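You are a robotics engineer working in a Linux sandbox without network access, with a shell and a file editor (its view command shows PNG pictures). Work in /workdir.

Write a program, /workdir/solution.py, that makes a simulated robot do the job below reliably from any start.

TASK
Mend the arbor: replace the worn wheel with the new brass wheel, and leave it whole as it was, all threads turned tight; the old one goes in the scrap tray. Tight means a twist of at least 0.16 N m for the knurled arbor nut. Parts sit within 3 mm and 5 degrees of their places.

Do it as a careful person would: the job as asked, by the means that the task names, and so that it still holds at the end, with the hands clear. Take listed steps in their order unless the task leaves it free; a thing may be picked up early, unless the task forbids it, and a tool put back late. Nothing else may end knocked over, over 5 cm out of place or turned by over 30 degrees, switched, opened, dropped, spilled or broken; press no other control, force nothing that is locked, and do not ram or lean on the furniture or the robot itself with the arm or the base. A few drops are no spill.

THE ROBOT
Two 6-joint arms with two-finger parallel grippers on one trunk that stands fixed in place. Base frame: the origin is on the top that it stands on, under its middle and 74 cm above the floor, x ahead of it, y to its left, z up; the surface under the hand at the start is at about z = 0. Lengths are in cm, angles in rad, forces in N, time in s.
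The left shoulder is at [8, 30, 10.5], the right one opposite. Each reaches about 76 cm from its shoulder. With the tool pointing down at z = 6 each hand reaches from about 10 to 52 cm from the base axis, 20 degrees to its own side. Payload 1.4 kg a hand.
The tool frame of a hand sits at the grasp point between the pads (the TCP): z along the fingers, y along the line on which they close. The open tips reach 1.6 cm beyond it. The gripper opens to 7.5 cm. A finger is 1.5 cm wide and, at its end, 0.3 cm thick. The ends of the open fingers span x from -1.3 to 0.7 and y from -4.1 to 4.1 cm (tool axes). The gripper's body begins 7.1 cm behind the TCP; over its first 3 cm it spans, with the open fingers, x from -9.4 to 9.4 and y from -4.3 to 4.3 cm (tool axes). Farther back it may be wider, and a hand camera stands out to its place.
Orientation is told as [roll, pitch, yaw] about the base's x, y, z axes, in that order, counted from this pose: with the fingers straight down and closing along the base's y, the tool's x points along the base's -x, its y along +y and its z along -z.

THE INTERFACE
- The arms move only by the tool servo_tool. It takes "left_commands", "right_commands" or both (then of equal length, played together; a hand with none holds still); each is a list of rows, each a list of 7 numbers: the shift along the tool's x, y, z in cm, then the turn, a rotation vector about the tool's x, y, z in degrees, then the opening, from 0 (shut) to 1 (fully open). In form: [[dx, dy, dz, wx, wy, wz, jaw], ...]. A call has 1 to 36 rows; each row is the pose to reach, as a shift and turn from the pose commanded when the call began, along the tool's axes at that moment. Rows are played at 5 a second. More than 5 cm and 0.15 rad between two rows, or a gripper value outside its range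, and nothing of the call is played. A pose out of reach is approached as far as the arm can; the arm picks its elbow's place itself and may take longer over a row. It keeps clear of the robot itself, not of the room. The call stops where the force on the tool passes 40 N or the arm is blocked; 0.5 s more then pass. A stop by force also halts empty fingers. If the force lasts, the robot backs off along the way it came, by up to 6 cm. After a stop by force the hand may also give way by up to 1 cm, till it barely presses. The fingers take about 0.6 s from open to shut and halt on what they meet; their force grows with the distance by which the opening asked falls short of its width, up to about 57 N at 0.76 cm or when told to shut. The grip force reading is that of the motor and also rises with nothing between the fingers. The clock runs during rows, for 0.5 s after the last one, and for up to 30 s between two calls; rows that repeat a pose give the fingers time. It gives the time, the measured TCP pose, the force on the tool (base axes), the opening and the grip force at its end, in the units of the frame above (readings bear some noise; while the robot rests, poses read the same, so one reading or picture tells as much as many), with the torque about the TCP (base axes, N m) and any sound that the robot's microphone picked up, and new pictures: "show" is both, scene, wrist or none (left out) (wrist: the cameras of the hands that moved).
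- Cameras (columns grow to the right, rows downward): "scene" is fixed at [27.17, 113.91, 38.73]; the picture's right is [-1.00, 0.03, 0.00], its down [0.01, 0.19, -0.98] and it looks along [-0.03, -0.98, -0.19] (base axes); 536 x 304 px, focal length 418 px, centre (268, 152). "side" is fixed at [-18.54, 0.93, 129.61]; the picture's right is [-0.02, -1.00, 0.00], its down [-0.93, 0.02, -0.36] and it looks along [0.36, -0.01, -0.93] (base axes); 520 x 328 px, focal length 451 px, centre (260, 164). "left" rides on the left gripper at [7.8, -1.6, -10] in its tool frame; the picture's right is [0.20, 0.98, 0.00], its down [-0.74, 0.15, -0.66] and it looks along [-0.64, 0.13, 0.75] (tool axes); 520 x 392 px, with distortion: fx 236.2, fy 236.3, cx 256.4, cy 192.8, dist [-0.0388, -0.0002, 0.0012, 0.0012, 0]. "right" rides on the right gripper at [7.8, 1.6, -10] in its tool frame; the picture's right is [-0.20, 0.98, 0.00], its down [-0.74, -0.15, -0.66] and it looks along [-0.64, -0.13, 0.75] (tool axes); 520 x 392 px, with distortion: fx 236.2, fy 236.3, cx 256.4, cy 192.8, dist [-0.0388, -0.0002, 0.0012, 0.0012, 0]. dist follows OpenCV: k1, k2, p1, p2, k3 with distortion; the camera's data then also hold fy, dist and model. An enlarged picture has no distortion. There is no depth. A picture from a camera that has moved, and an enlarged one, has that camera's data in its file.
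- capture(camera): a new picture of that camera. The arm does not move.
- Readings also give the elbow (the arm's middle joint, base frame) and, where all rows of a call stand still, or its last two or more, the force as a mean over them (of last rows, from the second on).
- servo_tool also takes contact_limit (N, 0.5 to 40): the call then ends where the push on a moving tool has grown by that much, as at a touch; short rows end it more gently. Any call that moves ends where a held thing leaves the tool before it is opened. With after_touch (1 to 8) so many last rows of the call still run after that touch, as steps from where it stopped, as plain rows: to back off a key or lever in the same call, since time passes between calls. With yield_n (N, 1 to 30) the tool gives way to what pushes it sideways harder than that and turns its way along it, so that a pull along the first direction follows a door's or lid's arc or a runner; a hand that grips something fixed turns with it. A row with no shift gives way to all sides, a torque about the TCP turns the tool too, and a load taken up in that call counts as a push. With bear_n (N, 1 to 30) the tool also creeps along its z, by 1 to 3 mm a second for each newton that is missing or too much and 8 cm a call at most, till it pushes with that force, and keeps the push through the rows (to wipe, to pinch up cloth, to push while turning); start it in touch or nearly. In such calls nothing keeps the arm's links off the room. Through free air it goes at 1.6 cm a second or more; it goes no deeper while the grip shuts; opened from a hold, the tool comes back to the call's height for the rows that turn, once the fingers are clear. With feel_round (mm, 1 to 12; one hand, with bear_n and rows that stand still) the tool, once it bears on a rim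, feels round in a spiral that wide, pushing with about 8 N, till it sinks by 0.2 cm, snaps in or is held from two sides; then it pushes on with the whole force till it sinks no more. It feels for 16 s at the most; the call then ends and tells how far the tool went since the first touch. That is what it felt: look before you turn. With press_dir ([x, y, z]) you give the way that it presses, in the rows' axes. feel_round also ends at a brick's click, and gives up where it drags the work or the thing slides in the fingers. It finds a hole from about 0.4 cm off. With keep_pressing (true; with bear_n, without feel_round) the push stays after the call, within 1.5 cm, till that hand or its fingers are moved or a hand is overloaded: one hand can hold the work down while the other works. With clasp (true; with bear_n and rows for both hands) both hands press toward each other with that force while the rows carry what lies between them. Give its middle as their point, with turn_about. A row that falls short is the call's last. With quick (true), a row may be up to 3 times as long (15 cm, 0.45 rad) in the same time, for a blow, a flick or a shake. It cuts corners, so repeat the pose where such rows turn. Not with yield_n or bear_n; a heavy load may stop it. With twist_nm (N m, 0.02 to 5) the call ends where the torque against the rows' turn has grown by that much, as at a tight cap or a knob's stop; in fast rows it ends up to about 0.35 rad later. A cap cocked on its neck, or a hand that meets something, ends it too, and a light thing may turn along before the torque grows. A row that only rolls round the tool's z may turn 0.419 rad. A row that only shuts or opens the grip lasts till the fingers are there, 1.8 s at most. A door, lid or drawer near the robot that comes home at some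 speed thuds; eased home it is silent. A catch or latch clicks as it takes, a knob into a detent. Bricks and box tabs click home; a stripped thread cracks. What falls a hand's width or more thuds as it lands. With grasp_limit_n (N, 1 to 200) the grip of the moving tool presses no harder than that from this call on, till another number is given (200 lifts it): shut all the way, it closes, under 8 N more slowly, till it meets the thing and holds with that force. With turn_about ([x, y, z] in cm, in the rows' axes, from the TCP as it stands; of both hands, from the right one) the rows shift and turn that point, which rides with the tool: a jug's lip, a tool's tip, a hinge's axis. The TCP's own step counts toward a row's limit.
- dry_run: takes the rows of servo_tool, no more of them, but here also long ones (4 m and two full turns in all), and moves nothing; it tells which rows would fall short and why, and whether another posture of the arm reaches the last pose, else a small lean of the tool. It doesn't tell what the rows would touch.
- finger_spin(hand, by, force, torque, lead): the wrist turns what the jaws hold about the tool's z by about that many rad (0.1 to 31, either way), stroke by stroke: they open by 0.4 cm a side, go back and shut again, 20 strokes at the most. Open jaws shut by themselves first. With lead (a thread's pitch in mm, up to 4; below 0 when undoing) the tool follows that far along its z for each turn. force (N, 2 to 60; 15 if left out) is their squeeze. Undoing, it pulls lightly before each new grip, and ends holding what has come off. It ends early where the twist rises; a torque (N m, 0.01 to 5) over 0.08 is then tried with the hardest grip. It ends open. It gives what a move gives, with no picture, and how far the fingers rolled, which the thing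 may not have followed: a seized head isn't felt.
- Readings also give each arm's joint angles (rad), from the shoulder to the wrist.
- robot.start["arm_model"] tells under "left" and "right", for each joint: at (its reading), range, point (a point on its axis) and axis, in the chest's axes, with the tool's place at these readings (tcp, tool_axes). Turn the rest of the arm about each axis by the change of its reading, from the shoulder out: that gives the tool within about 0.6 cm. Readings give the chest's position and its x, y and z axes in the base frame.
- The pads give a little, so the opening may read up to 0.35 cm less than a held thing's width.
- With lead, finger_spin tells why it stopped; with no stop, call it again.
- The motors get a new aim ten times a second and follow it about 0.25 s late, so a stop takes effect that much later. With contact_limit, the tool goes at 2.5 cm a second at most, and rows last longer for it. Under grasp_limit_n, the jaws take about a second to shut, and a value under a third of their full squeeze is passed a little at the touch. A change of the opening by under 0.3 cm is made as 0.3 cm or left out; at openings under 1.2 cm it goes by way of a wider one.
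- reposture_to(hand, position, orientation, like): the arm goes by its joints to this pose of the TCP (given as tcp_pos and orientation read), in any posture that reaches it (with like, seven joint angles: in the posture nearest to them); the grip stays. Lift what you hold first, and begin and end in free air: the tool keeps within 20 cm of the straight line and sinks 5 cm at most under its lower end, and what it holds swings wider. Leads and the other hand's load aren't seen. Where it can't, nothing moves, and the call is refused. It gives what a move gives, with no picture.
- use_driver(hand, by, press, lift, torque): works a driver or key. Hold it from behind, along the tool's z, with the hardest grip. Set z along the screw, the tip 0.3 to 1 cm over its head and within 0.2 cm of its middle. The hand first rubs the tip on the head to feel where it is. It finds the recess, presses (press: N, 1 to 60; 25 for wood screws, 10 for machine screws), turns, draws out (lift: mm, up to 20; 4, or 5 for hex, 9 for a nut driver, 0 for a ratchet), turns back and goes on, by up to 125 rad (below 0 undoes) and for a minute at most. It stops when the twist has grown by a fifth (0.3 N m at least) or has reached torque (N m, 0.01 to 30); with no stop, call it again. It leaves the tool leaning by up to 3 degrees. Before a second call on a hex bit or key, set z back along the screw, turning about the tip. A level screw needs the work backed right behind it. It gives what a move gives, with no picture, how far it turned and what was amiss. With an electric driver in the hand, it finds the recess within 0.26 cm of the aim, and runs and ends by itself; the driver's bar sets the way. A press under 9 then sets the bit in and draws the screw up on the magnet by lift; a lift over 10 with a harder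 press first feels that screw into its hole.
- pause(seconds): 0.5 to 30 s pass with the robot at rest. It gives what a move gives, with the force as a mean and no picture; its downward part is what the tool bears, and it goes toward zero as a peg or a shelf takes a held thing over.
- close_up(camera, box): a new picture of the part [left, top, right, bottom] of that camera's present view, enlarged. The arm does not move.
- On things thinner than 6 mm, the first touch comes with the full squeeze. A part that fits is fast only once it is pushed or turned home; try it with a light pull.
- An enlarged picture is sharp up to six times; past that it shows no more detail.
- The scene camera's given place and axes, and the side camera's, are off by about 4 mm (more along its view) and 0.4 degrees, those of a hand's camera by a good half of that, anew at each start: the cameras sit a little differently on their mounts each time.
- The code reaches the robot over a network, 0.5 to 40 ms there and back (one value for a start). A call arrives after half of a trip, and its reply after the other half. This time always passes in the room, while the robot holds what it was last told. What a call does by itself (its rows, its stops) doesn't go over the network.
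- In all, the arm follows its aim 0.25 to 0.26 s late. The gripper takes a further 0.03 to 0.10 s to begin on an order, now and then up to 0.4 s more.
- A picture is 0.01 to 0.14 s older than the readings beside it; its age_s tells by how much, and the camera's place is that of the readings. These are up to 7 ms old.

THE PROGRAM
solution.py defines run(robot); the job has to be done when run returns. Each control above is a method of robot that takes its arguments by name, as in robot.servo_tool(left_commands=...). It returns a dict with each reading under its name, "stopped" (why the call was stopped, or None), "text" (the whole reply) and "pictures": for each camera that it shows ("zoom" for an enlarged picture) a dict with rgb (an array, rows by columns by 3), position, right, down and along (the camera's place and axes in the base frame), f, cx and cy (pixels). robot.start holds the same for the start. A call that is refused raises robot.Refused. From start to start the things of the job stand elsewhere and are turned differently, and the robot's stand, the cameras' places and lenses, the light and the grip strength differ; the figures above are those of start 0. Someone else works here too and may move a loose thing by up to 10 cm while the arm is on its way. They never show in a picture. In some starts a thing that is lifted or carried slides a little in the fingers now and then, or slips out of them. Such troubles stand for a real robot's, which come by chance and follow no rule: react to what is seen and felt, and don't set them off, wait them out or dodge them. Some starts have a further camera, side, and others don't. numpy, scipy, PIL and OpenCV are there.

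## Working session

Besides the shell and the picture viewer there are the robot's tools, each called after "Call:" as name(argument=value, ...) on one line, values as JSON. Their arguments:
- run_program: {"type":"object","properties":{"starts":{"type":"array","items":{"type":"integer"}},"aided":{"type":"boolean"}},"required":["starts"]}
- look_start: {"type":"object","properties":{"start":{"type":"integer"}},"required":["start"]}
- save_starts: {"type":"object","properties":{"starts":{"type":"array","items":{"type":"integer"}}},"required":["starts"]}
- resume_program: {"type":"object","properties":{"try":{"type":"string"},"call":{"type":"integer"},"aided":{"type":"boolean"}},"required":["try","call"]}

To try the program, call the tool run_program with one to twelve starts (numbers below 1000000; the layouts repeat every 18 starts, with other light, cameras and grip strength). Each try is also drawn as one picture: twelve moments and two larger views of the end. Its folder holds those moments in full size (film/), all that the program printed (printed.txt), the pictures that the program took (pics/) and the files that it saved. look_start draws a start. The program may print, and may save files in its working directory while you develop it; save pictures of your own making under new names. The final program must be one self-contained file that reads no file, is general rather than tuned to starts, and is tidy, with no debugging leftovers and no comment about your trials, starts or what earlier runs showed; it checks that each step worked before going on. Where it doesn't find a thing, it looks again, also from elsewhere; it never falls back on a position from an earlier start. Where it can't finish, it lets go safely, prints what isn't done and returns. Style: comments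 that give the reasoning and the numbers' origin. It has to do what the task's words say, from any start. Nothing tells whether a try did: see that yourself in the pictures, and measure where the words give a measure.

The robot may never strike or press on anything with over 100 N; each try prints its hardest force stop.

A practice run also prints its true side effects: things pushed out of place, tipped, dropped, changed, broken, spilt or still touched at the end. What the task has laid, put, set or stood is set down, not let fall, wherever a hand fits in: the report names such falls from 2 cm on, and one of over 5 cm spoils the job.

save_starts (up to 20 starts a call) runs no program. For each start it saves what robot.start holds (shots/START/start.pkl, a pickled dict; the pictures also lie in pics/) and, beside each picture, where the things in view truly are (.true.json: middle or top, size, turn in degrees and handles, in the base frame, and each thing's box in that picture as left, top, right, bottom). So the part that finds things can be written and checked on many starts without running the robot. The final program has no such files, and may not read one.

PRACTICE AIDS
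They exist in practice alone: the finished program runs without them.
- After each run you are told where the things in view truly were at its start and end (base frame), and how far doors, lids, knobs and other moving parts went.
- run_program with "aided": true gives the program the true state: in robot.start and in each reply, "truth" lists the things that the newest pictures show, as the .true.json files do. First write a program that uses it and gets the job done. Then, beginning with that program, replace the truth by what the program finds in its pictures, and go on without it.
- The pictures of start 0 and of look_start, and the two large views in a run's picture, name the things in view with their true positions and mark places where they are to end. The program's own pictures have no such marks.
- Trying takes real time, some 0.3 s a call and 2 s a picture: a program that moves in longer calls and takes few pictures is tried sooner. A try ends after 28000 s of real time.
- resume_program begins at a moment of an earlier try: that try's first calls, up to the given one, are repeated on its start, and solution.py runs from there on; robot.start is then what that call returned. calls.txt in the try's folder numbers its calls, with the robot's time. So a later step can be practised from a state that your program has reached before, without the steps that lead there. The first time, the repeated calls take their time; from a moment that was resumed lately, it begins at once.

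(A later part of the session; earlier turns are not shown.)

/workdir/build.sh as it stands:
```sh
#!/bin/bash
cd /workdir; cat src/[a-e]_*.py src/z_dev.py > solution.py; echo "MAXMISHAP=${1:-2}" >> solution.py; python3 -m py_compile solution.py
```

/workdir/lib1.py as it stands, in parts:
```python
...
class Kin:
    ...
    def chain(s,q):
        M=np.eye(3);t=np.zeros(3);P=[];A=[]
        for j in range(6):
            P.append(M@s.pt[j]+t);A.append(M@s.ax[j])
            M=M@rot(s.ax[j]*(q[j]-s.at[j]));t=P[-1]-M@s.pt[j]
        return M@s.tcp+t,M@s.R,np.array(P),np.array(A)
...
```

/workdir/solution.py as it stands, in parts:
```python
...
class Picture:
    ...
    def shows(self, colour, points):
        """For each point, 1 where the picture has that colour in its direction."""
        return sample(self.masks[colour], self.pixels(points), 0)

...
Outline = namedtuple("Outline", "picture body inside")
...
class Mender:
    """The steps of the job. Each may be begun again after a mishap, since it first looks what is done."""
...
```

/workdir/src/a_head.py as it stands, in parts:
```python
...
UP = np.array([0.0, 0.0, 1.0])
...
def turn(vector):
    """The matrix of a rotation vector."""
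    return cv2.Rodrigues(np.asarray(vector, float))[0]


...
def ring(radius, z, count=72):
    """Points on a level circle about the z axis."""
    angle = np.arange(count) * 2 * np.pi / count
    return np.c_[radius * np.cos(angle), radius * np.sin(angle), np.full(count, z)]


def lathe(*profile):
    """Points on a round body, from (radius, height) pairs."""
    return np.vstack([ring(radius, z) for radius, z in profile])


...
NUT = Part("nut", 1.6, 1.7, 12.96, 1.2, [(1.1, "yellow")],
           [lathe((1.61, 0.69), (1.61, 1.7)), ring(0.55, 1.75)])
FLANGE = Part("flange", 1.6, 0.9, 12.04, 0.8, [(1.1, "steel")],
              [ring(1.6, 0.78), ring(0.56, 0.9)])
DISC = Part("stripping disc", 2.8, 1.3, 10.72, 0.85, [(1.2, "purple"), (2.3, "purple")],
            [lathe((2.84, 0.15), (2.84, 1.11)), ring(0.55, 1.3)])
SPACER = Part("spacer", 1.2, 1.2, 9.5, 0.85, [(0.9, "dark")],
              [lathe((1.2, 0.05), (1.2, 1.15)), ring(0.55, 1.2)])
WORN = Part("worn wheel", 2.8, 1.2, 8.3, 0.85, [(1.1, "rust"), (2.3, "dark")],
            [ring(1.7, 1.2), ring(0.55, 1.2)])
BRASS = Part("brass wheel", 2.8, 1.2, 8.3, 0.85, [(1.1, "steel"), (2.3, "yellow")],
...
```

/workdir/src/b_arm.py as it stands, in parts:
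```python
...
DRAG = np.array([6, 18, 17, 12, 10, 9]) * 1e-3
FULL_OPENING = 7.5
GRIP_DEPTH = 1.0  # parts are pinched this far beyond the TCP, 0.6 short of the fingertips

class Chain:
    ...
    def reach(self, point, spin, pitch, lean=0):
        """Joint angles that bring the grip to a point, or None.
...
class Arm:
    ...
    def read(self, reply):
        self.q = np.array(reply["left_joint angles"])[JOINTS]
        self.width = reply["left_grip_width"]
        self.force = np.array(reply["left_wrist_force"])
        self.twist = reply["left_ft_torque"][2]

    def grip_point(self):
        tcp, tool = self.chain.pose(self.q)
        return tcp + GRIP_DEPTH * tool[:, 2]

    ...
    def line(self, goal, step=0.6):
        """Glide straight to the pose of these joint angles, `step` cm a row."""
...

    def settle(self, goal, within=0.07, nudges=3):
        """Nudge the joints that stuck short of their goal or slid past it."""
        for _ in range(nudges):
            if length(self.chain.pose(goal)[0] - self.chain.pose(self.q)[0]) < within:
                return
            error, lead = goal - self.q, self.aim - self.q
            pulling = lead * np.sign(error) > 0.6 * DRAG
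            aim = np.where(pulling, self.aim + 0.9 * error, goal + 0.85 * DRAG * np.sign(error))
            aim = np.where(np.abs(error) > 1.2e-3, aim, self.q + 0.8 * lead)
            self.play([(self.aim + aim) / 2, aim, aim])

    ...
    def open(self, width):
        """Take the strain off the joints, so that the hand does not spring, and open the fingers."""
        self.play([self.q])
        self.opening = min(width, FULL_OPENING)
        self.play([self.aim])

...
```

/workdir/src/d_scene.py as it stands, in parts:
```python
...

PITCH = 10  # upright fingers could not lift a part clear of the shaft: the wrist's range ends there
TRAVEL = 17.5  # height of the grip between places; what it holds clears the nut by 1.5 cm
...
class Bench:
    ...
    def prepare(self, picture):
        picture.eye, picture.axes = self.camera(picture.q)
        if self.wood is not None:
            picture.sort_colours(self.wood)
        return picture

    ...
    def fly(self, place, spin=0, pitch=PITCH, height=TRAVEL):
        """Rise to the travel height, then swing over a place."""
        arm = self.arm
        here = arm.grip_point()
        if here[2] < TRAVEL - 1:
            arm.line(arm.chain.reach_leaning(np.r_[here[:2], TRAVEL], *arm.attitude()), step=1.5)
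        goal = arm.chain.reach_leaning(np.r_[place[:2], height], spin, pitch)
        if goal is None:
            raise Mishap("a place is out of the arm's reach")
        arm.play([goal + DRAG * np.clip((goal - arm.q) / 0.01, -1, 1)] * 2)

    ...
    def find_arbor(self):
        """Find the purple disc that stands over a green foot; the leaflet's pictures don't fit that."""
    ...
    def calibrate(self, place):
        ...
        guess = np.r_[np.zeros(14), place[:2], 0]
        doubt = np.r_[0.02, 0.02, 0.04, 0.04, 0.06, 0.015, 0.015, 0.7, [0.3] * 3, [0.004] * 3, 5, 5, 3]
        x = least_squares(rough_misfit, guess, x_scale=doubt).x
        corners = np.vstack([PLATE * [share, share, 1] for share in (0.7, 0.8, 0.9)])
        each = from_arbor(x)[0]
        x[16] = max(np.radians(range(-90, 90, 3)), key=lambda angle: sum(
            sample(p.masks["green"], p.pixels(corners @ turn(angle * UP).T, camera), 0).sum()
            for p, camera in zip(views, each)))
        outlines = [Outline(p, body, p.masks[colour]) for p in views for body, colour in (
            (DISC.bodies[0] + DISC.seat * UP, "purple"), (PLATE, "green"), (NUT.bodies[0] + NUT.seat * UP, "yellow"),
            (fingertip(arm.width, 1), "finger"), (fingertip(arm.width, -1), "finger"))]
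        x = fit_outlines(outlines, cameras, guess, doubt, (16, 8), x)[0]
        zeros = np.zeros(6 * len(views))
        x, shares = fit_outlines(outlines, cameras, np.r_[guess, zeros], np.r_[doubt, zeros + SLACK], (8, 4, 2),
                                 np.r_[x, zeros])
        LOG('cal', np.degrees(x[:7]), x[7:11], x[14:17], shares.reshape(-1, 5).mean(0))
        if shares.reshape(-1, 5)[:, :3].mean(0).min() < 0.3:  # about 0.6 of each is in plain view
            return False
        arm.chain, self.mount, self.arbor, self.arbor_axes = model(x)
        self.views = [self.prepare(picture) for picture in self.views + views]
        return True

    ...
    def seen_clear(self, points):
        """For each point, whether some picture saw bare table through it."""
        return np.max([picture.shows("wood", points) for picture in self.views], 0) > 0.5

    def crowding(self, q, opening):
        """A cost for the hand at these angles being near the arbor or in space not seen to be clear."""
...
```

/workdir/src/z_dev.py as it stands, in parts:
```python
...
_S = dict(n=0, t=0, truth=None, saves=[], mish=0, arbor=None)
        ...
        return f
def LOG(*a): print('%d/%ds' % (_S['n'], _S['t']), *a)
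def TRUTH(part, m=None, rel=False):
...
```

```bash
cd /workdir && cut -c1-200 runs/014_start0/printed.txt | sed -n 171,200p; ls runs/014_start0; grep -n "" runs/014_start0/trace.txt | sed -n '225,262p' | cut -c1-200
```

```text
497/922s   attitude [33.5  16.    0.85] 0 10 1.5
502/929s   close stripping disc [33.5 16.   0. ] [32.75 16.25  0.  ] [33.15 16.14 -0.11] [-0.  0.  1.] 0.74 T[33.7  16.1   0.05] y-62 t0
508/937s   gripped [-0.16  0.06  0.1 ] [ 0.  -1.4  8.6] 5.48
513/945s    plate [ 2.  4.  2. -2. -2.  0.] [0.67] [-0.06 -0.08 -0.16]
513/945s    held stripping disc in hand [ 0.27  0.04 -0.12] at [ 0.06 -0.3  14.55] [-0.24  0.46] 0.76 T[ 0.   -0.3  14.55] y-86 t1
517/949s    plate [ 2.  2.  1. -1. -1. -1.] [0.66] [-0.04 -0.06 -0.1 ]
517/949s    held stripping disc in hand [ 0.28  0.03 -0.12] at [ 0.03 -0.03 14.84] [-0.41 -0.  ] 0.73 T[ 0.    0.   14.85] y-88 t1
518/952s   push [0. 0. 0.] -0.07 [ 1.6 -3.   8.2] T[-0.2   0.2  14.35] y-88 t1
520/954s    plate [ 1.  2.  1. -1. -0. -1.] [0.65] [-0.   -0.02 -0.08]
520/954s    held stripping disc in hand [ 0.29  0.03 -0.1 ] at [-0.05  0.1  14.61] [-1.37  0.07] 0.76 T[-0.1   0.1  14.55] y-88 t1
524/958s    plate [ 1.  3.  2.  0.  0. -1.] [0.65] [-0.03  0.01 -0.13]
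524/958s    held stripping disc in hand [ 0.29  0.04 -0.11] at [-0.01  0.01 14.61] [-1.17  0.03] 0.77 T[-0.1   0.   14.65] y-88 t0
525/961s   push [0. 0. 0.] 1.19 [ 2.2 -4.1  1.8] T[-0.1   0.   13.05] y-88 t1
526/963s     slide [-0.01 -0.09 -0.24] [ 2.5 -4.3  2.1]
527/964s     slide [ 0.07 -0.    0.25] [ 1.4 -3.2  4. ]
534/970s    plate [ 1.  1. -0. -1. -1.  0.] [0.61] [ 0.   -0.06 -0.03]
534/970s   shaft stripping disc [0.85 0.85 0.71 0.6  0.53 0.48] [(10.71, 0.67), (10.71, 0.67), (11.54, 0.51)] T[26.5   5.   10.75] y-88 t0
534/970s == mount flange
535/970s   attitude [18.5 -5.   0.8] 0 10 0.4
540/977s   close flange [18.5 -5.   0. ] [18.25 -4.25  0.  ] [18.12 -4.01  0.34] [0. 0. 1.] 0.77 T[18.7  -4.1   0.05] y-105 t0
546/985s   gripped [ 0.11 -0.24  0.14] [-2.7  6.   2.8] 3.08
548/991s SOUND heard: thud
Trying again with the flange: stopped in row 10 (left hand): the held thing left the tool; the commanded pose is now the measured one
548/991s 0
Traceback (most recent call last):
  File "solution.py", line 1110, in attempt
    return step(part)
  File "solution.py", line 1077, in mount
    depth = self.thread_on(part)
  File "solution.py", line 1001, in thread_on
calls.txt
film
film.png
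pics
printed.txt
saves.pkl
solution.py
trace.txt
225:246 549.8 open<undo_nut<lift_off g[25.8   5.25 15.16] cmd-g[-0.01  0.01  0.05] lag[ 0  0 -2  2  0  0] F[-0.5 -0.1 -0.2] T0.01 w3.08 [85. 10.]
226:247 550.7 open<undo_nut<lift_off g[25.8   5.25 15.16] cmd-g[-0.01  0.01  0.05] lag[ 0  0 -2  2  0  0] F[0.8 0.6 0.3] T-0.02 w4.76 [85. 10.]
227:248 556.3 glide<swing<undo_nut g[26.02  5.23 14.92] cmd-g[-0.29 -0.35  0.27] lag[  9   2 -14  11 -10 -17] F[-2.6  2.5 -3.4] T0.01 w4.76 [-85.  10.]
228:249 557.4 settle<undo_nut<lift_off g[25.9   5.23 14.87] cmd-g[-0.62  0.18  0.29] lag[  9 -21  13   7  -6  -7] F[ 2.1 -2.3  1.9] T0.04 w4.76 [-85.  10.]
229:250 558.5 settle<undo_nut<lift_off g[26.01  5.21 14.96] cmd-g[-0.21  0.07  0.46] lag[  7 -26  13 -11   7  14] F[ 2.4 -2.7  1. ] T-0.08 w4.76 [-85.  10.]
230:251 560.1 close<grip<undo_nut g[25.88  5.28 15.02] cmd-g[-0.08  0.    0.39] lag[  5 -24  13 -15   7   9] F[ 3.1 -2.8  0.1] T-0.03 w3.12 [-85.  10.]
231:252 565.6 glide<swing<undo_nut g[25.95  5.34 15.  ] cmd-g[ 0.35 -0.01  0.18] lag[ -2   5 -14   8  13  29] F[-3.8  2.9  0.2] T-0.02 w3.12 [84. 10.]
232:253 567.2 glide<line<shift g[25.87  5.27 15.18] cmd-g[ 0.19 -0.07  0.09] lag[ -2  12 -19  12   2   3] F[-3.2  3.7 -4.1] T0.00 w3.12 [85. 10.]
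233:254 567.9 open<undo_nut<lift_off g[25.88  5.25 15.18] cmd-g[-0.02  0.02  0.  ] lag[0 0 0 1 0 0] F[-0.5  0.2 -1.4] T-0.02 w3.12 [85. 10.]
234:255 568.9 open<undo_nut<lift_off g[25.83  5.21 15.18] cmd-g[0.03 0.06 0.  ] lag[-2  0  0  1  0  0] F[-0.3  0.1  0.2] T0.03 w4.84 [85. 10.]
235:256 574.4 glide<swing<undo_nut g[26.04  5.2  14.97] cmd-g[-0.31 -0.33  0.22] lag[  9   2 -12  11 -10 -19] F[-1.4  2.2 -2.5] T0.07 w4.84 [-84.  10.]
236:257 575.6 settle<undo_nut<lift_off g[25.96  5.11 14.98] cmd-g[-0.67  0.3   0.19] lag[  7 -21  17   9  -8 -10] F[ 2.7 -3.   1.9] T0.05 w4.84 [-85.  10.]
237:258 576.7 settle<undo_nut<lift_off g[25.92  5.16 14.98] cmd-g[-0.67  0.41  0.28] lag[  6 -27  20   5  -6  12] F[ 1.8 -2.2  0.6] T-0.04 w4.84 [-85.  10.]
238:259 578.4 close<grip<undo_nut g[25.82  5.29 14.97] cmd-g[-0.57  0.28  0.29] lag[  6 -24  16   3  -6   9] F[ 3.2 -4.6  2.1] T0.02 w3.12 [-85.  10.]
239:260 584.0 glide<swing<undo_nut g[25.92  5.22 14.94] cmd-g[0.38 0.11 0.23] lag[ -6   5 -16  12  11  24] F[-2.3  0.9  0.1] T-0.02 w3.12 [84. 10.]
240:261 585.6 glide<line<shift g[25.82  5.23 14.99] cmd-g[ 0.21 -0.15  0.24] lag[ -1   8 -20   9   2   3] F[-2.3  3.5  0.5] T0.00 w3.12 [85. 10.]
241:262 586.3 open<undo_nut<lift_off g[25.85  5.2  15.05] cmd-g[-0.02  0.03 -0.06] lag[0 2 0 2 0 0] F[-0.5  1.6  0.8] T-0.01 w3.12 [85. 10.]
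242:263 587.2 open<undo_nut<lift_off g[25.85  5.2  15.05] cmd-g[-0.02  0.03 -0.06] lag[0 2 0 2 0 0] F[0.1 1.1 0.3] T-0.01 w4.80 [85. 10.]
243:264 592.8 glide<swing<undo_nut g[25.93  5.17 14.66] cmd-g[-0.21 -0.29  0.53] lag[  7  -5 -16  12  -8 -22] F[-2.1  2.1 -3.1] T0.01 w4.80 [-84.  10.]
244:265 593.9 settle<undo_nut<lift_off g[26.05  5.1  14.93] cmd-g[-0.09  0.09  0.96] lag[  5 -30  -2   2   9 -12] F[ 1.  -0.7 -2.2] T0.03 w4.80 [-86.  10.]
245:266 595.1 settle<undo_nut<lift_off g[25.99  5.18 15.39] cmd-g[-0.2   0.22  0.19] lag[  4 -27  24 -17   7  17] F[ 3.9 -3.3  1.8] T-0.06 w4.80 [-86.  10.]
246:267 596.8 close<grip<undo_nut g[25.88  5.37 15.35] cmd-g[-0.09  0.02  0.24] lag[  4 -21  15 -15   5   5] F[ 3.2 -2.9  1.8] T-0.08 w3.08 [-85.  10.]
247:268 602.4 glide<swing<undo_nut g[25.91  5.27 15.27] cmd-g[ 0.39  0.04 -0.09] lag[ -4  14 -14  10  13  24] F[-3.6  2.5 -0.6] T-0.07 w3.08 [84. 10.]
248:269 603.9 glide<line<shift g[25.8   5.25 15.6 ] cmd-g[ 0.23 -0.12 -0.05] lag[ -2  11 -12   4   2   3] F[-3.5  4.3 -4.5] T-0.01 w3.08 [85. 10.]
249:270 605.2 close<grip<undo_nut g[25.8   5.25 15.6 ] cmd-g[ 0.23 -0.12 -0.05] lag[ -2  11 -12   4   2   3] F[-2.2  2.5 -3.3] T-0.03 w3.04 [85. 10.]
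250:271 606.7 glide<line<slide_to g[25.71  5.31 15.93] cmd-g[ 0.17 -0.18  0.15] lag[  0  15 -25  14   0   1] F[-2.7  4.8 -3.3] T0.01 w3.04 [85. 10.]
251:273 610.1 glide<line<fly g[25.56  5.61 17.38] cmd-g[ 0.04 -0.13  0.24] lag[ -5 -15   9 -18 -14  -9] F[ 2.1 -3.6  2.7] T0.02 w3.04 [85. 10.]
252:274 613.6 fly<lay_down<park g[13.88  2.57 17.27] cmd-g[-0.22  0.02  0.29] lag[  4 -24  14 -15 -10 -19] F[ 1.5 -4.3  2. ] T0.04 w3.04 [1. 9.]
253:275 615.6 glide<line<lay_down g[14.06  2.65 10.77] cmd-g[0.12 0.08 0.27] lag[ -2 -30  21 -21   2 -10] F[ 1.4 -5.4  0.8] T0.02 w3.04 [0. 9.]
254:277 617.4 glide<line<set_down g[13.88  2.65  4.92] cmd-g[-0.06  0.14 -0.61] lag[  2   4  21 -21   0 -11] F[ 0.1 -0.3  1.1] T0.05 w3.04 [0. 9.]
255:278 618.9 glide<line<set_down g[13.88  2.78  1.92] cmd-g[ 0.03  0.15 -0.59] lag[ -7   5  19 -23  -9  -7] F[-0.5 -1.   1. ] T0.06 w3.04 [-0.  9.]
256:279 620.8 glide<line<set_down g[13.83  3.1   1.45] cmd-g[ 0.21 -0.07 -1.51] lag[ -4  23  38 -68   6   7] F[ 0.8 -0.7 11.5] T-0.08 w3.04 [0. 8.]
257:280 621.6 open<set_down<lay_down g[13.81  3.06  1.52] cmd-g[ 0.02  0.03 -0.07] lag[ 0  1  2 -2  2  2] F[ 0.2 -0.5  4.4] T0.00 w3.04 [-0.  8.]
258:281 622.9 open<set_down<lay_down g[13.76  3.05  1.52] cmd-g[ 0.07  0.05 -0.07] lag[-2  1  2 -2  2  2] F[-0.8  0.6 -0.1] T-0.02 w4.64 [-0.  8.]
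259:282 625.3 glide<line<set_down g[13.75  3.01  5.56] cmd-g[ 0.06 -0.23  0.85] lag[  1 -20 -13   9   1   2] F[ 0.   0.8 -2.4] T-0.01 w4.64 [-0. 10.]
260:283 627.8 glide<line<fly g[13.85  3.1  17.28] cmd-g[-0.12 -0.27  0.17] lag[  7  21 -29  19   2   8] F[-0.8  4.4 -3.6] T-0.02 w4.64 [-0. 10.]
261:284 629.3 fly<height_on_shaft<get g[26.13  5.47 17.42] cmd-g[ 0.07 -0.25 -0.04] lag[  5  19 -22  13   6  13] F[-2.8  4.2 -3.9] T-0.04 w4.64 [-0. 10.]
262:285 630.1 open<height_on_shaft<get g[26.06  5.45 17.42] cmd-g[ 0.06  0.02 -0.  ] lag[-2  0  0 -1  0  0] F[-1.1  0.5 -0.3] T-0.01 w4.64 [-0. 10.]
```

```bash
cd /workdir && cat src/x2.py; cat t_cal2.py; cat t_sv.py; cut -c1-200 runs/015_start6/printed.txt | head -40
```

```text
def _run(robot):
    m=Mender(robot);a=m.arm;b=m.bench;b.find_arbor();N=b.arbor
    def touch(P,w,pitch=10,z0=1.7):
        b.fly(P,0,pitch);a.open(w);a.line(a.chain.reach(P+(z0+1)*UP,0,pitch),1.5);o=[]
        for z in np.arange(z0,-.5,-.3):
            a.line(a.chain.reach(P+z*UP,0,pitch));o.append('%.2f/%.0f'%(a.grip_point()[2]-P[2],a.force[2]))
        print('touch',P,w,pitch,*o)
    touch(N+14.7*UP,1.6);touch(N+12.03*UP,4.2)
    for r,be in ((23,-25),(23,-50),(34,-20),(36,-75),(26,-75)):
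        P=b.foot+r*turn(np.radians(be)*UP)[:,0]
        if b.seen_clear(P+lathe((1,0),(2.5,0))).all() and b.crowding(a.chain.reach(P+UP,0,10),4)<6: touch(P,2)
    b.fly(N,0,10);q=a.q.copy();S=np.array([1,1,-1,1,1,1]);log=[]
    for d in list(range(0,60,2))+list(range(60,-30,-2))+list(range(-30,40,2)):
        a.play([q+S*d*1e-3*[.5,1,1,1,.7,.7]]*2);log.append((a.aim,a.q))
    rs=np.random.RandomState(0);l2=[]
    for i in range(40):
        q0=a.q;g=a.chain.reach(N+17.5*UP+rs.randn(3)*[.5,.5,.4],0,16);a.line(g,.15 if i%2 else .6);q1=a.q;a.play([a.aim]*3);l2.append((q0,g,a.aim,q1,a.q))
    pickle.dump((np.array(log),np.array(l2)),open('id.pkl','wb'))
from t_cal import *
def finger(w,g):
    return (np.array([(.7,0,1.6),(.7,.27,1.6),(-.5,0,1.6),(.7,.65,-.4),(.7,0,-.4),(-2,0,-.4)])+[0,w/2,0])*[1,g,1]
def lathe(*prof): return np.vstack([ring(r,z) for r,z in prof])
def masks(p,wood):
    r,b=p.red-wood[0],p.blue-wood[1];w=(abs(r)<.05)&(abs(b)<.08);l=p.light-np.median(p.light[w])
    return dict(purple=(b>.5)&(r>-.05),green=(r<-.22)&(b<.45),yellow=b<-.25,finger=(l<-.25)&(b>.08)&(b<.45)&(r>-.25))
def cal(run,dims,show=False):
    start,ch,mount,P=run
    S=[p for p in P if p.tag=='s1'];wood=[np.median([p.red[:60] for p in S]),np.median([p.blue[:60] for p in S])]
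    V=[p for p in P if p.tag=='cal'];M=[masks(p,wood) for p in V];n=len(V)
    R,z0,z1,a,b,zp,rn,n0,n1=dims
    disc=lathe((R,z0),(R,z1));plate=np.array([[i*a,j*b,zp] for i in(-1,1) for j in (-1,1)]);nut=lathe((rn,n0),(rn,n1))
    def world(x):
        c=ch.corrected(np.r_[0,x[:5]],x[5:7],x[7]);m=mount[0]+x[8:11],turn(x[11:14])@mount[1];out=[]
        for i,p in enumerate(V):
            t,Rr=c.pose(p.q+(x[17+6*i:23+6*i] if len(x)>17 else 0));Y=turn(x[16]*UP)
            out.append((Y.T@(t+Rr@m[0]-[*x[14:16],0]),Y.T@Rr@m[1]))
        return out,m
    cen=[]
    for m in M:
        lab,k=ndimage.label(m['purple']);big=lab==np.argmax(np.bincount(lab.ravel())[1:])+1;cen.append(cv2.minEnclosingCircle(np.argwhere(big)[:,::-1].astype(np.float32))[0])
    cen=np.array(cen)
    g=np.zeros(17);g[14:16]=V[0].on_level(cen[0],11.35)[:2];d=np.r_[.02,.02,.04,.04,.06,.015,.015,.7,[.3]*3,[.004]*3,5,5,3]
    x=least_squares(lambda x:np.r_[np.ravel([p.pixels(11.35*UP,c) for p,c in zip(V,world(x)[0])]-cen)/3,(x-g)/d],g,x_scale=d).x
    O=[o for p,m in zip(V,M) for o in (Outline(p,disc,m['purple']),Outline(p,plate,m['green']),Outline(p,nut,m['yellow']),Outline(p,finger(p.w,1),m['finger']),Outline(p,finger(p.w,-1),m['finger']))]
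    def cams(x):
        w,m=world(x);return [k for c in w for k in (c,c,c,m,m)]
    t=time.time()
    x,sup=fit_outlines(O,cams,g,d,(20,8),x);x1=x
    z=np.zeros(6*n)
    x,sup=fit_outlines(O,cams,np.r_[g,z],np.r_[d,z+.003],(6,3,2),np.r_[x,z])
    if show:
        for y in (x1,x):print('off',np.degrees(y[:5]),'tilt',np.degrees(y[5:7]),y[7].round(2),'cam',y[8:11]+mount[0],np.degrees(y[11:14]),'arbor',y[14:16],np.degrees(y[16]).round(1))
        print(sup.reshape(-1,5).mean(0),round(time.time()-t,1),'slack rms',x[17:].reshape(-1,6).std(0)*1e3,'J1',x[17::6]*1e3)
    return x,sup,V,M,world(x)[0]
if __name__=='__main__':
  for s in (3,11,12,16):
    run=load(f'runs/012_start{s}');dims=np.array([2.8,10.75,11.95,4,5.5,.6,1.6,13.5,14.7])
    x,sup,V,M,W=cal(run,dims,True)
    # free dims with cameras fixed
    def bodies(d):
        R,z0,z1,a,b,zp,rn,n0,n1=d
        return lathe((R,z0),(R,z1)),np.array([[i*a,j*b,zp] for i in(-1,1) for j in (-1,1)]),lathe((rn,n0),(rn,n1))
    T=[]
    for p,m,c in zip(V,M,W):
        for k,key in enumerate(('purple','green','yellow')):
            B=bodies(dims)[k];I,nr=silhouette(np.eye(len(B)),p.pixels(B,c));e,ok=find_edges(p,p.pixels(I@B,c),nr,4,m[key]);T.append((p,c,k,I[ok],nr[ok],e[ok]))
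    f=lambda d:np.concatenate([((p.pixels(I@bodies(d)[k],c)-e)*nr).sum(1) for p,c,k,I,nr,e in T])
    d=least_squares(f,dims,loss='cauchy',f_scale=.5).x;print('dims',d.round(3).tolist(),np.median(abs(f(d))))
import pickle,sys,time,glob,re
exec(''.join(open('src/'+f).read() for f in ('a_head.py','b_arm.py','c_vis.py')))
np.set_printoptions(precision=2,suppress=True,linewidth=200,legacy='1.25')
PARTS={p.name:p for p in (NUT,FLANGE,DISC,SPACER,WORN,BRASS)}
def saves(run):
    for s in pickle.load(open(run+'/saves.pkl','rb')):
        p=Picture(s['shot'],s['q']);p.eye,p.axes=s['eye'],s['axes'];p.sort_colours(s['wood']);p.rgb=s['shot']['rgb'];s['p']=p;s['P']=PARTS[s['part']];s['run']=run;yield s
def fit(s,P=None):
    p=s['p'];P=P or s['P']
    if s['tag']=='shaft': return fit_part(p,P,s['arbor']+P.seat*UP,np.eye(3),[.03,.03,.5,.003,.003],.2)
    if s['tag']=='held': return fit_part(p,P,s['more'][0],s['more'][1],[.25,.25,.15,.02,.05],.9)
    f=sightings([p],P)
    if f: return fit_part(p,P,f[0],np.eye(3),[1,1,.15,.005,.005],.7)
def crop(s,r,size=380,draw=True):
    p,P=s['p'],s['P'];pl,ax,sh=r;R=turn(np.cross(UP,ax));c=p.pixels(pl+P.height*.7*UP);h=(P.radius+.5)*p.focal/length(pl-p.eye)*1.1;k=size/2/h
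    M=np.array([[k,0,size/2-k*c[0]],[0,k,size/2-k*c[1]]]);im=cv2.warpAffine(np.ascontiguousarray(p.rgb[...,::-1]),M,(size,size),flags=cv2.INTER_CUBIC);im=(255*(im/255)**.7).astype(np.uint8)
    for b in P.bodies if draw else ():
        W=pl+b@R.T
        for u in p.pixels(silhouette(W,p.pixels(W),6)[0]): cv2.circle(im,tuple(np.rint(M@[*u,1]).astype(int)),1,(0,255,0),-1)
    cv2.putText(im,'%s %d %.2f'%(s['tag'],s['n'],sh),(3,14),0,.5,(0,255,255));return im
def sheet(o,cols=4):
    while len(o)%cols:o.append(o[0]*0)
    cv2.imwrite('view/m.png',np.vstack([np.hstack(o[i:i+cols]) for i in range(0,len(o),cols)]))
if __name__=='__main__':
    o=[];seen=set()
    for s in saves(sys.argv[1]):
        k=s['tag']+' '+s['part']
        if len(sys.argv)>2:
            if not re.search(sys.argv[2],k+' %d'%s['n']):continue
        elif k in seen:continue
        seen.add(k);r=fit(s)
        if r:o.append(crop(s,r))
    sheet(o)
33/32s cal [-0.58  1.76  3.82 -0.93  2.21 -0.3  -0.31] [ 0.06 -0.23 -0.28  0.56] [29.61  4.84  0.01] [0.75 0.6  0.79 0.64 0.58]
touch [29.61  4.84 14.7 ] 1.6 10 1.53/4 1.14/2 1.09/4 1.03/5 0.94/4 1.02/6 0.91/10 0.89/10
touch [29.61  4.84 12.03] 4.2 10 1.43/2 1.08/2 1.06/2 1.08/5 1.00/8 0.92/10 0.89/11 0.92/13
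touch [26.85 20.26  0.  ] 2 10 1.60/2 1.44/2 1.05/2 0.86/1 0.70/6 0.66/9 0.61/13 0.61/16
touch [37.95 18.35  0.  ] 2 10 1.51/2 1.25/2 1.09/2 0.78/3 0.74/4 0.74/6 0.74/8 0.74/11
touch [15.32 -4.79  0.  ] 2 10 1.71/0 1.44/1 1.35/4 1.35/7 1.35/9 1.30/11 1.32/13 1.32/15
touch [12.73  4.87  0.  ] 2 10 1.68/2 1.30/2 1.16/-0 1.07/6 1.07/8 1.07/11 1.07/14 1.02/18
```

```bash
cd /workdir && cp -r src old/src_ctx2 && python3 - <<'EOF'
import re
def sub(f,a,b,n=1):
    s=open('src/'+f).read(); assert s.count(a)>=1,(f,a); open('src/'+f,'w').write(s.replace(a,b) if n==0 else s.replace(a,b,n))
# parts
sub('a_head.py','[lathe((1.61, 0.69), (1.61, 1.7)), ring(0.55, 1.75)]','[lathe((1.6, 0.67), (1.6, 1.68)), ring(0.55, 1.75)]')
sub('a_head.py','[ring(1.6, 0.78), ring(0.56, 0.9)]','[ring(1.62, 0.78), ring(0.56, 0.9)]')
sub('a_head.py','lathe((2.84, 0.15), (2.84, 1.11))','lathe((2.84, 0.17), (2.84, 1.11))')
sub('a_head.py','lathe((1.2, 0.05), (1.2, 1.15))','lathe((1.2, 0.03), (1.2, 1.13))')
sub('a_head.py','ring(1.7, 1.2)','ring(1.77, 1.0)',0)
sub('b_arm.py','GRIP_DEPTH = 1.0  # parts are pinched this far beyond the TCP, 0.6 short of the fingertips','GRIP_DEPTH = 1.3  # parts are pinched this far beyond the TCP; the fingertips then touch 0.75 lower')
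sub('b_arm.py','''            aim = np.where(np.abs(error) > 1.2e-3, aim, self.q + 0.8 * lead)
''','''            aim = np.where(np.abs(error) > 1.5e-3, aim, self.q + 0.8 * lead)
            aim = np.clip(aim, goal - 1.6 * DRAG, goal + 1.6 * DRAG)  # more would lean on what stops the hand
''')
sub('b_arm.py','def settle(self, goal, within=0.07, nudges=3):','def settle(self, goal, within=0.15, nudges=2):')
sub('d_scene.py','PITCH = 10 ','PITCH = 12 ')
sub('d_scene.py','-1, 1)] * 2)','-1, 1)] * 3)')
sub('d_scene.py','''        outlines = [Outline(p, body''','''        # The survey's pictures were taken with the first joint turned, which shows the stand's tilt.
        views += [p for p in self.views if p.shows("purple", place + ring(2, DISC.seat + DISC.height)).mean() > 0.5]
        outlines = [Outline(p, body''')
sub('d_scene.py',"self.views = [self.prepare(picture) for picture in self.views + views]","self.views = [self.prepare(picture) for picture in self.views + views[:len(middles)]]")
sub('d_scene.py',"shares.reshape(-1, 5).mean(0))\n        if","shares.reshape(-1, 5).mean(0), len(views), shares.reshape(-1, 5)[8:, :3].mean(1), (x[17:].reshape(-1, 6).std(0) * 1e3).round(1))\n        if")
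sub('z_dev.py',"def LOG(*a): print('%d/%ds' % (_S['n'], _S['t']), *a)","_LOGF = open('log.txt', 'w')\ndef LOG(*a): print('%d/%ds' % (_S['n'], _S['t']), *a, file=_LOGF, flush=True)")
EOF
cat > src/x2.py <<'EOF'
def _run(robot):
    import time
    m=Mender(robot);a=m.arm;b=m.bench;t=time.process_time();b.find_arbor();N=b.arbor;print('cpu',time.process_time()-t)
    def touch(P,w,pitch=12,z0=1.7):
        b.fly(P,0,pitch);a.open(w);a.line(a.chain.reach(P+(z0+.3)*UP,0,pitch),1.5);o=[]
        for z in np.arange(z0,-.5,-.3):
            a.line(a.chain.reach(P+z*UP,0,pitch));o.append('%.2f/%.0f'%(a.grip_point()[2]-P[2],a.force[2]))
            if a.grip_point()[2]-P[2]-z>.6:break
        print('touch',P,w,pitch,*o[-4:])
    touch(N+14.7*UP,1.6,z0=1.1);touch(N+12.03*UP,4.2)
    for r,be in ((23,-25),(23,-50),(34,-20),(36,-75),(26,-75),(40,0),(45,-75)):
        P=b.foot+r*turn(np.radians(be)*UP)[:,0]
        if b.seen_clear(P+lathe((1,0),(2.5,0))).all() and b.crowding(a.chain.reach(P+UP,0,10),4)<6: touch(P,2)
    print(open('log.txt').read())
EOF
./build.sh && cat src/x2.py >> solution.py
```

```text
(no output)
```

Call:
run_program(starts=[0,6,3], aided=true)

```text
start 0: the program ran to its end; ended at 145 s after 101 calls; force stops 0; side effects: none; picture: runs/016_start0/film.png
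truly, at the start (base frame, cm): steel wire wheel middle [26.5, 5.0, 6.5], turned -90.0 degrees; arbor spacer middle [26.5, 5.0, 7.7], turned -90.0 degrees; brass wheel middle [26.8, 19.8, 0.6], turned 10.0 degrees; stripping disc middle [26.5, 5.0, 11.4], turned -90.0 degrees; arbor flange middle [26.5, 5.0, 12.5], turned -90.0 degrees; knurled arbor nut middle [26.5, 5.0, 13.8], turned -90.0 degrees; worn wheel middle [26.5, 5.0, 8.9], turned -90.0 degrees; scrap top [31.8, -14.0, 0.4], turned -107.0 degrees; pedal body middle [35.5, 30.5, 3.9], turned -90.0 degrees; pedal dust cap middle [27.5, 28.2, 1.1], turned -90.0 degrees; knurled axle nut middle [27.5, 34.5, 0.6], turned -90.0 degrees; scrap tray middle [31.8, -14.0, 1.4], turned -107.0 degrees; small green bearing middle [21.0, 34.5, 1.7], turned -90.0 degrees; large red bearing middle [21.0, 40.0, 1.7], turned -90.0 degrees; pedal reflector middle [21.0, 45.6, 3.7], turned -90.0 degrees; pedal leaflet middle [57.4, 51.0, 13.3], turned -90.0 degrees
truly, at the end (base frame, cm): steel wire wheel middle [26.5, 5.0, 6.5], turned -90.0 degrees; arbor spacer middle [26.5, 5.0, 7.7], turned -90.0 degrees; brass wheel middle [26.8, 19.8, 0.6], turned 10.0 degrees; stripping disc middle [26.5, 5.0, 11.4], turned -90.0 degrees; arbor flange middle [26.5, 5.0, 12.5], turned -90.0 degrees; knurled arbor nut middle [26.5, 5.0, 13.8], turned -90.0 degrees; worn wheel middle [26.5, 5.0, 8.9], turned -90.0 degrees; scrap top [31.8, -14.0, 0.4], turned -107.0 degrees; scrap tray middle [31.8, -14.0, 1.4], turned -107.0 degrees; arbor leaflet middle [53.7, 1.6, 13.3], turned -94.0 degrees; pedal dust cap middle [27.5, 28.2, 1.1], turned -90.0 degrees
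cpu 8.845952625
touch [25.89  4.62 14.7 ] 1.6 12 0.71/3 0.70/4 0.63/9 0.67/7
touch [25.89  4.62 12.03] 4.2 12 0.64/4 0.71/4 0.60/9 0.60/10
touch [37.95 18.37  0.  ] 2 12 0.85/1 0.68/6 0.68/7 0.68/10
touch [15.32 -4.77  0.  ] 2 12 0.78/1 0.81/2 0.74/6 0.74/10
touch [12.73  4.89  0.  ] 2 12 0.74/5 0.74/6 0.69/10 0.69/13
touch [ 17.65 -13.47   0.  ] 2 12 1.12/2 1.06/-1 0.89/7 0.84/9
33/36s cal [-0.2   1.4  -0.03 -1.48 -1.15  0.07 -0.4 ] [ 0.47 -0.06 -0.23 -0.08] [25.89  4.62 -0.  ] [0.74 0.6  0.84 0.61 0.59] 13 [0.77 0.8  0.8  0.58 0.37] [3.3 0.9 1.2 1.1 2.  0.8]

start 6: the program ran to its end; ended at 183 s after 123 calls; force stops 0; side effects: none; picture: runs/016_start6/film.png
truly, at the start (base frame, cm): steel wire wheel middle [31.5, 5.0, 6.5], turned -90.0 degrees; arbor spacer middle [31.5, 5.0, 7.7], turned -90.0 degrees; brass wheel middle [21.3, 13.3, 0.6], turned 124.0 degrees; stripping disc middle [31.5, 5.0, 11.4], turned -90.0 degrees; arbor flange middle [31.5, 5.0, 12.5], turned -90.0 degrees; knurled arbor nut middle [31.5, 5.0, 13.8], turned -90.0 degrees; worn wheel middle [31.5, 5.0, 8.9], turned -90.0 degrees; scrap top [33.5, -16.2, 0.4], turned -90.0 degrees; pedal body middle [40.5, 30.5, 3.9], turned -90.0 degrees; pedal dust cap middle [32.5, 28.2, 1.1], turned -90.0 degrees; knurled axle nut middle [32.5, 34.5, 0.6], turned -90.0 degrees; small green bearing middle [26.0, 34.5, 1.7], turned -90.0 degrees; scrap tray middle [33.5, -16.2, 1.4], turned -90.0 degrees; large red bearing middle [26.0, 40.0, 1.7], turned -90.0 degrees; pedal reflector middle [26.0, 45.6, 3.7], turned -90.0 degrees; pedal reflector middle [26.0, 49.2, 3.7], turned -90.0 degrees
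truly, at the end (base frame, cm): steel wire wheel middle [31.5, 5.0, 6.5], turned -90.0 degrees; arbor spacer middle [31.5, 5.0, 7.7], turned -90.0 degrees; brass wheel middle [21.3, 13.3, 0.6], turned 124.0 degrees; stripping disc middle [31.5, 5.0, 11.4], turned -90.0 degrees; arbor flange middle [31.5, 5.0, 12.5], turned -90.0 degrees; knurled arbor nut middle [31.5, 5.0, 13.8], turned -90.0 degrees; worn wheel middle [31.5, 5.0, 8.9], turned -90.0 degrees; scrap top [33.5, -16.2, 0.4], turned -90.0 degrees; scrap tray middle [33.5, -16.2, 1.4], turned -90.0 degrees; arbor leaflet middle [55.1, -8.2, 13.3], turned -101.0 degrees; pedal dust cap middle [32.5, 28.2, 1.1], turned -90.0 degrees
cpu 8.159065117
touch [29.85  4.04 14.7 ] 1.6 12 0.73/4 0.72/5 0.62/6 0.69/7
touch [29.85  4.04 12.03] 4.2 12 0.75/3 0.61/5 0.72/5 0.57/11
touch [26.85 20.26  0.  ] 2 12 0.72/0 0.70/6 0.65/7 0.65/10
touch [37.95 18.35  0.  ] 2 12 0.77/1 0.64/4 0.63/8 0.64/8
touch [15.32 -4.79  0.  ] 2 12 1.07/2 0.83/3 0.81/6 0.81/8
touch [12.73  4.87  0.  ] 2 12 0.97/3 0.85/5 0.83/8 0.83/11
touch [46.   29.98  0.  ] 2 12 0.91/3 0.65/5 0.65/8 0.65/8
touch [ 17.65 -13.49   0.  ] 2 12 1.26/2 0.89/3 0.96/3 0.96/10
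33/35s cal [ 0.25  1.79  2.64 -1.58  2.16  0.43 -0.49] [ 0.33 -0.24 -0.28  0.56] [29.85  4.04  0.  ] [0.73 0.63 0.79 0.62 0.58] 12 [0.81 0.76 0.64 0.8 ] [3.5 1.2 1.7 1.8 2.8 0.8]

start 3: the program ran to its end; ended at 165 s after 113 calls; force stops 0; side effects: none; picture: runs/016_start3/film.png
truly, at the start (base frame, cm): steel wire wheel middle [31.5, 5.0, 6.5], turned -90.0 degrees; brass wheel middle [10.9, 1.5, 0.6], turned 103.0 degrees; stripping disc middle [31.5, 5.0, 11.4], turned -90.0 degrees; arbor flange middle [31.5, 5.0, 12.5], turned -90.0 degrees; knurled arbor nut middle [31.5, 5.0, 13.8], turned -90.0 degrees; worn wheel middle [31.5, 5.0, 8.9], turned -90.0 degrees; scrap top [35.1, -16.5, 0.4], turned -67.0 degrees; pedal body middle [40.5, 30.5, 3.9], turned -90.0 degrees; pedal dust cap middle [32.5, 28.2, 1.1], turned -90.0 degrees; knurled axle nut middle [32.5, 34.5, 0.6], turned -90.0 degrees; small green bearing middle [26.0, 34.5, 1.7], turned -90.0 degrees; scrap tray middle [35.1, -16.5, 1.4], turned -67.0 degrees; large red bearing middle [26.0, 40.0, 1.7], turned -90.0 degrees; pedal reflector middle [26.0, 45.6, 3.7], turned -90.0 degrees; pedal reflector middle [26.0, 49.2, 3.7], turned -90.0 degrees; pedal parts board middle [26.0, 51.0, 1.2], turned -90.0 degrees
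truly, at the end (base frame, cm): steel wire wheel middle [31.5, 5.0, 6.5], turned -90.0 degrees; brass wheel middle [10.9, 1.5, 0.6], turned 103.0 degrees; stripping disc middle [31.5, 5.0, 11.4], turned -90.0 degrees; arbor flange middle [31.5, 5.0, 12.5], turned -90.0 degrees; knurled arbor nut middle [31.5, 5.0, 13.8], turned -90.0 degrees; worn wheel middle [31.5, 5.0, 8.9], turned -90.0 degrees; scrap top [35.1, -16.5, 0.4], turned -67.0 degrees; scrap tray middle [35.1, -16.5, 1.4], turned -67.0 degrees; arbor leaflet middle [55.1, -2.8, 13.3], turned -91.0 degrees; pedal dust cap middle [32.5, 28.2, 1.1], turned -90.0 degrees
cpu 7.888911425
touch [32.77  4.28 14.7 ] 1.6 12 0.74/3 0.74/4 0.75/8 0.63/12
touch [32.77  4.28 12.03] 4.2 12 0.73/3 0.70/4 0.71/6 0.66/9
touch [26.86 20.28  0.  ] 2 12 1.17/0 0.81/6 0.77/12 0.81/14
touch [20.79 12.38  0.  ] 2 12 0.83/1 0.81/8 0.77/13 0.77/16
touch [37.96 18.37  0.  ] 2 12 0.76/3 0.76/7 0.71/10 0.71/10
touch [15.33 -4.77  0.  ] 2 12 0.95/1 0.80/7 0.75/8 0.80/10
touch [ 17.66 -13.47   0.  ] 2 12 0.82/4 0.82/6 0.76/8 0.77/10
33/36s cal [ 0.88  0.12 -3.79 -1.77  3.56  0.18 -1.03] [ 0.31  0.18 -0.17 -0.15] [32.77  4.28 -0.01] [0.76 0.58 0.85 0.64 0.57] 11 [0.8  0.77 0.65] [3.  1.  1.4 1.3 2.5 1.1]
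```

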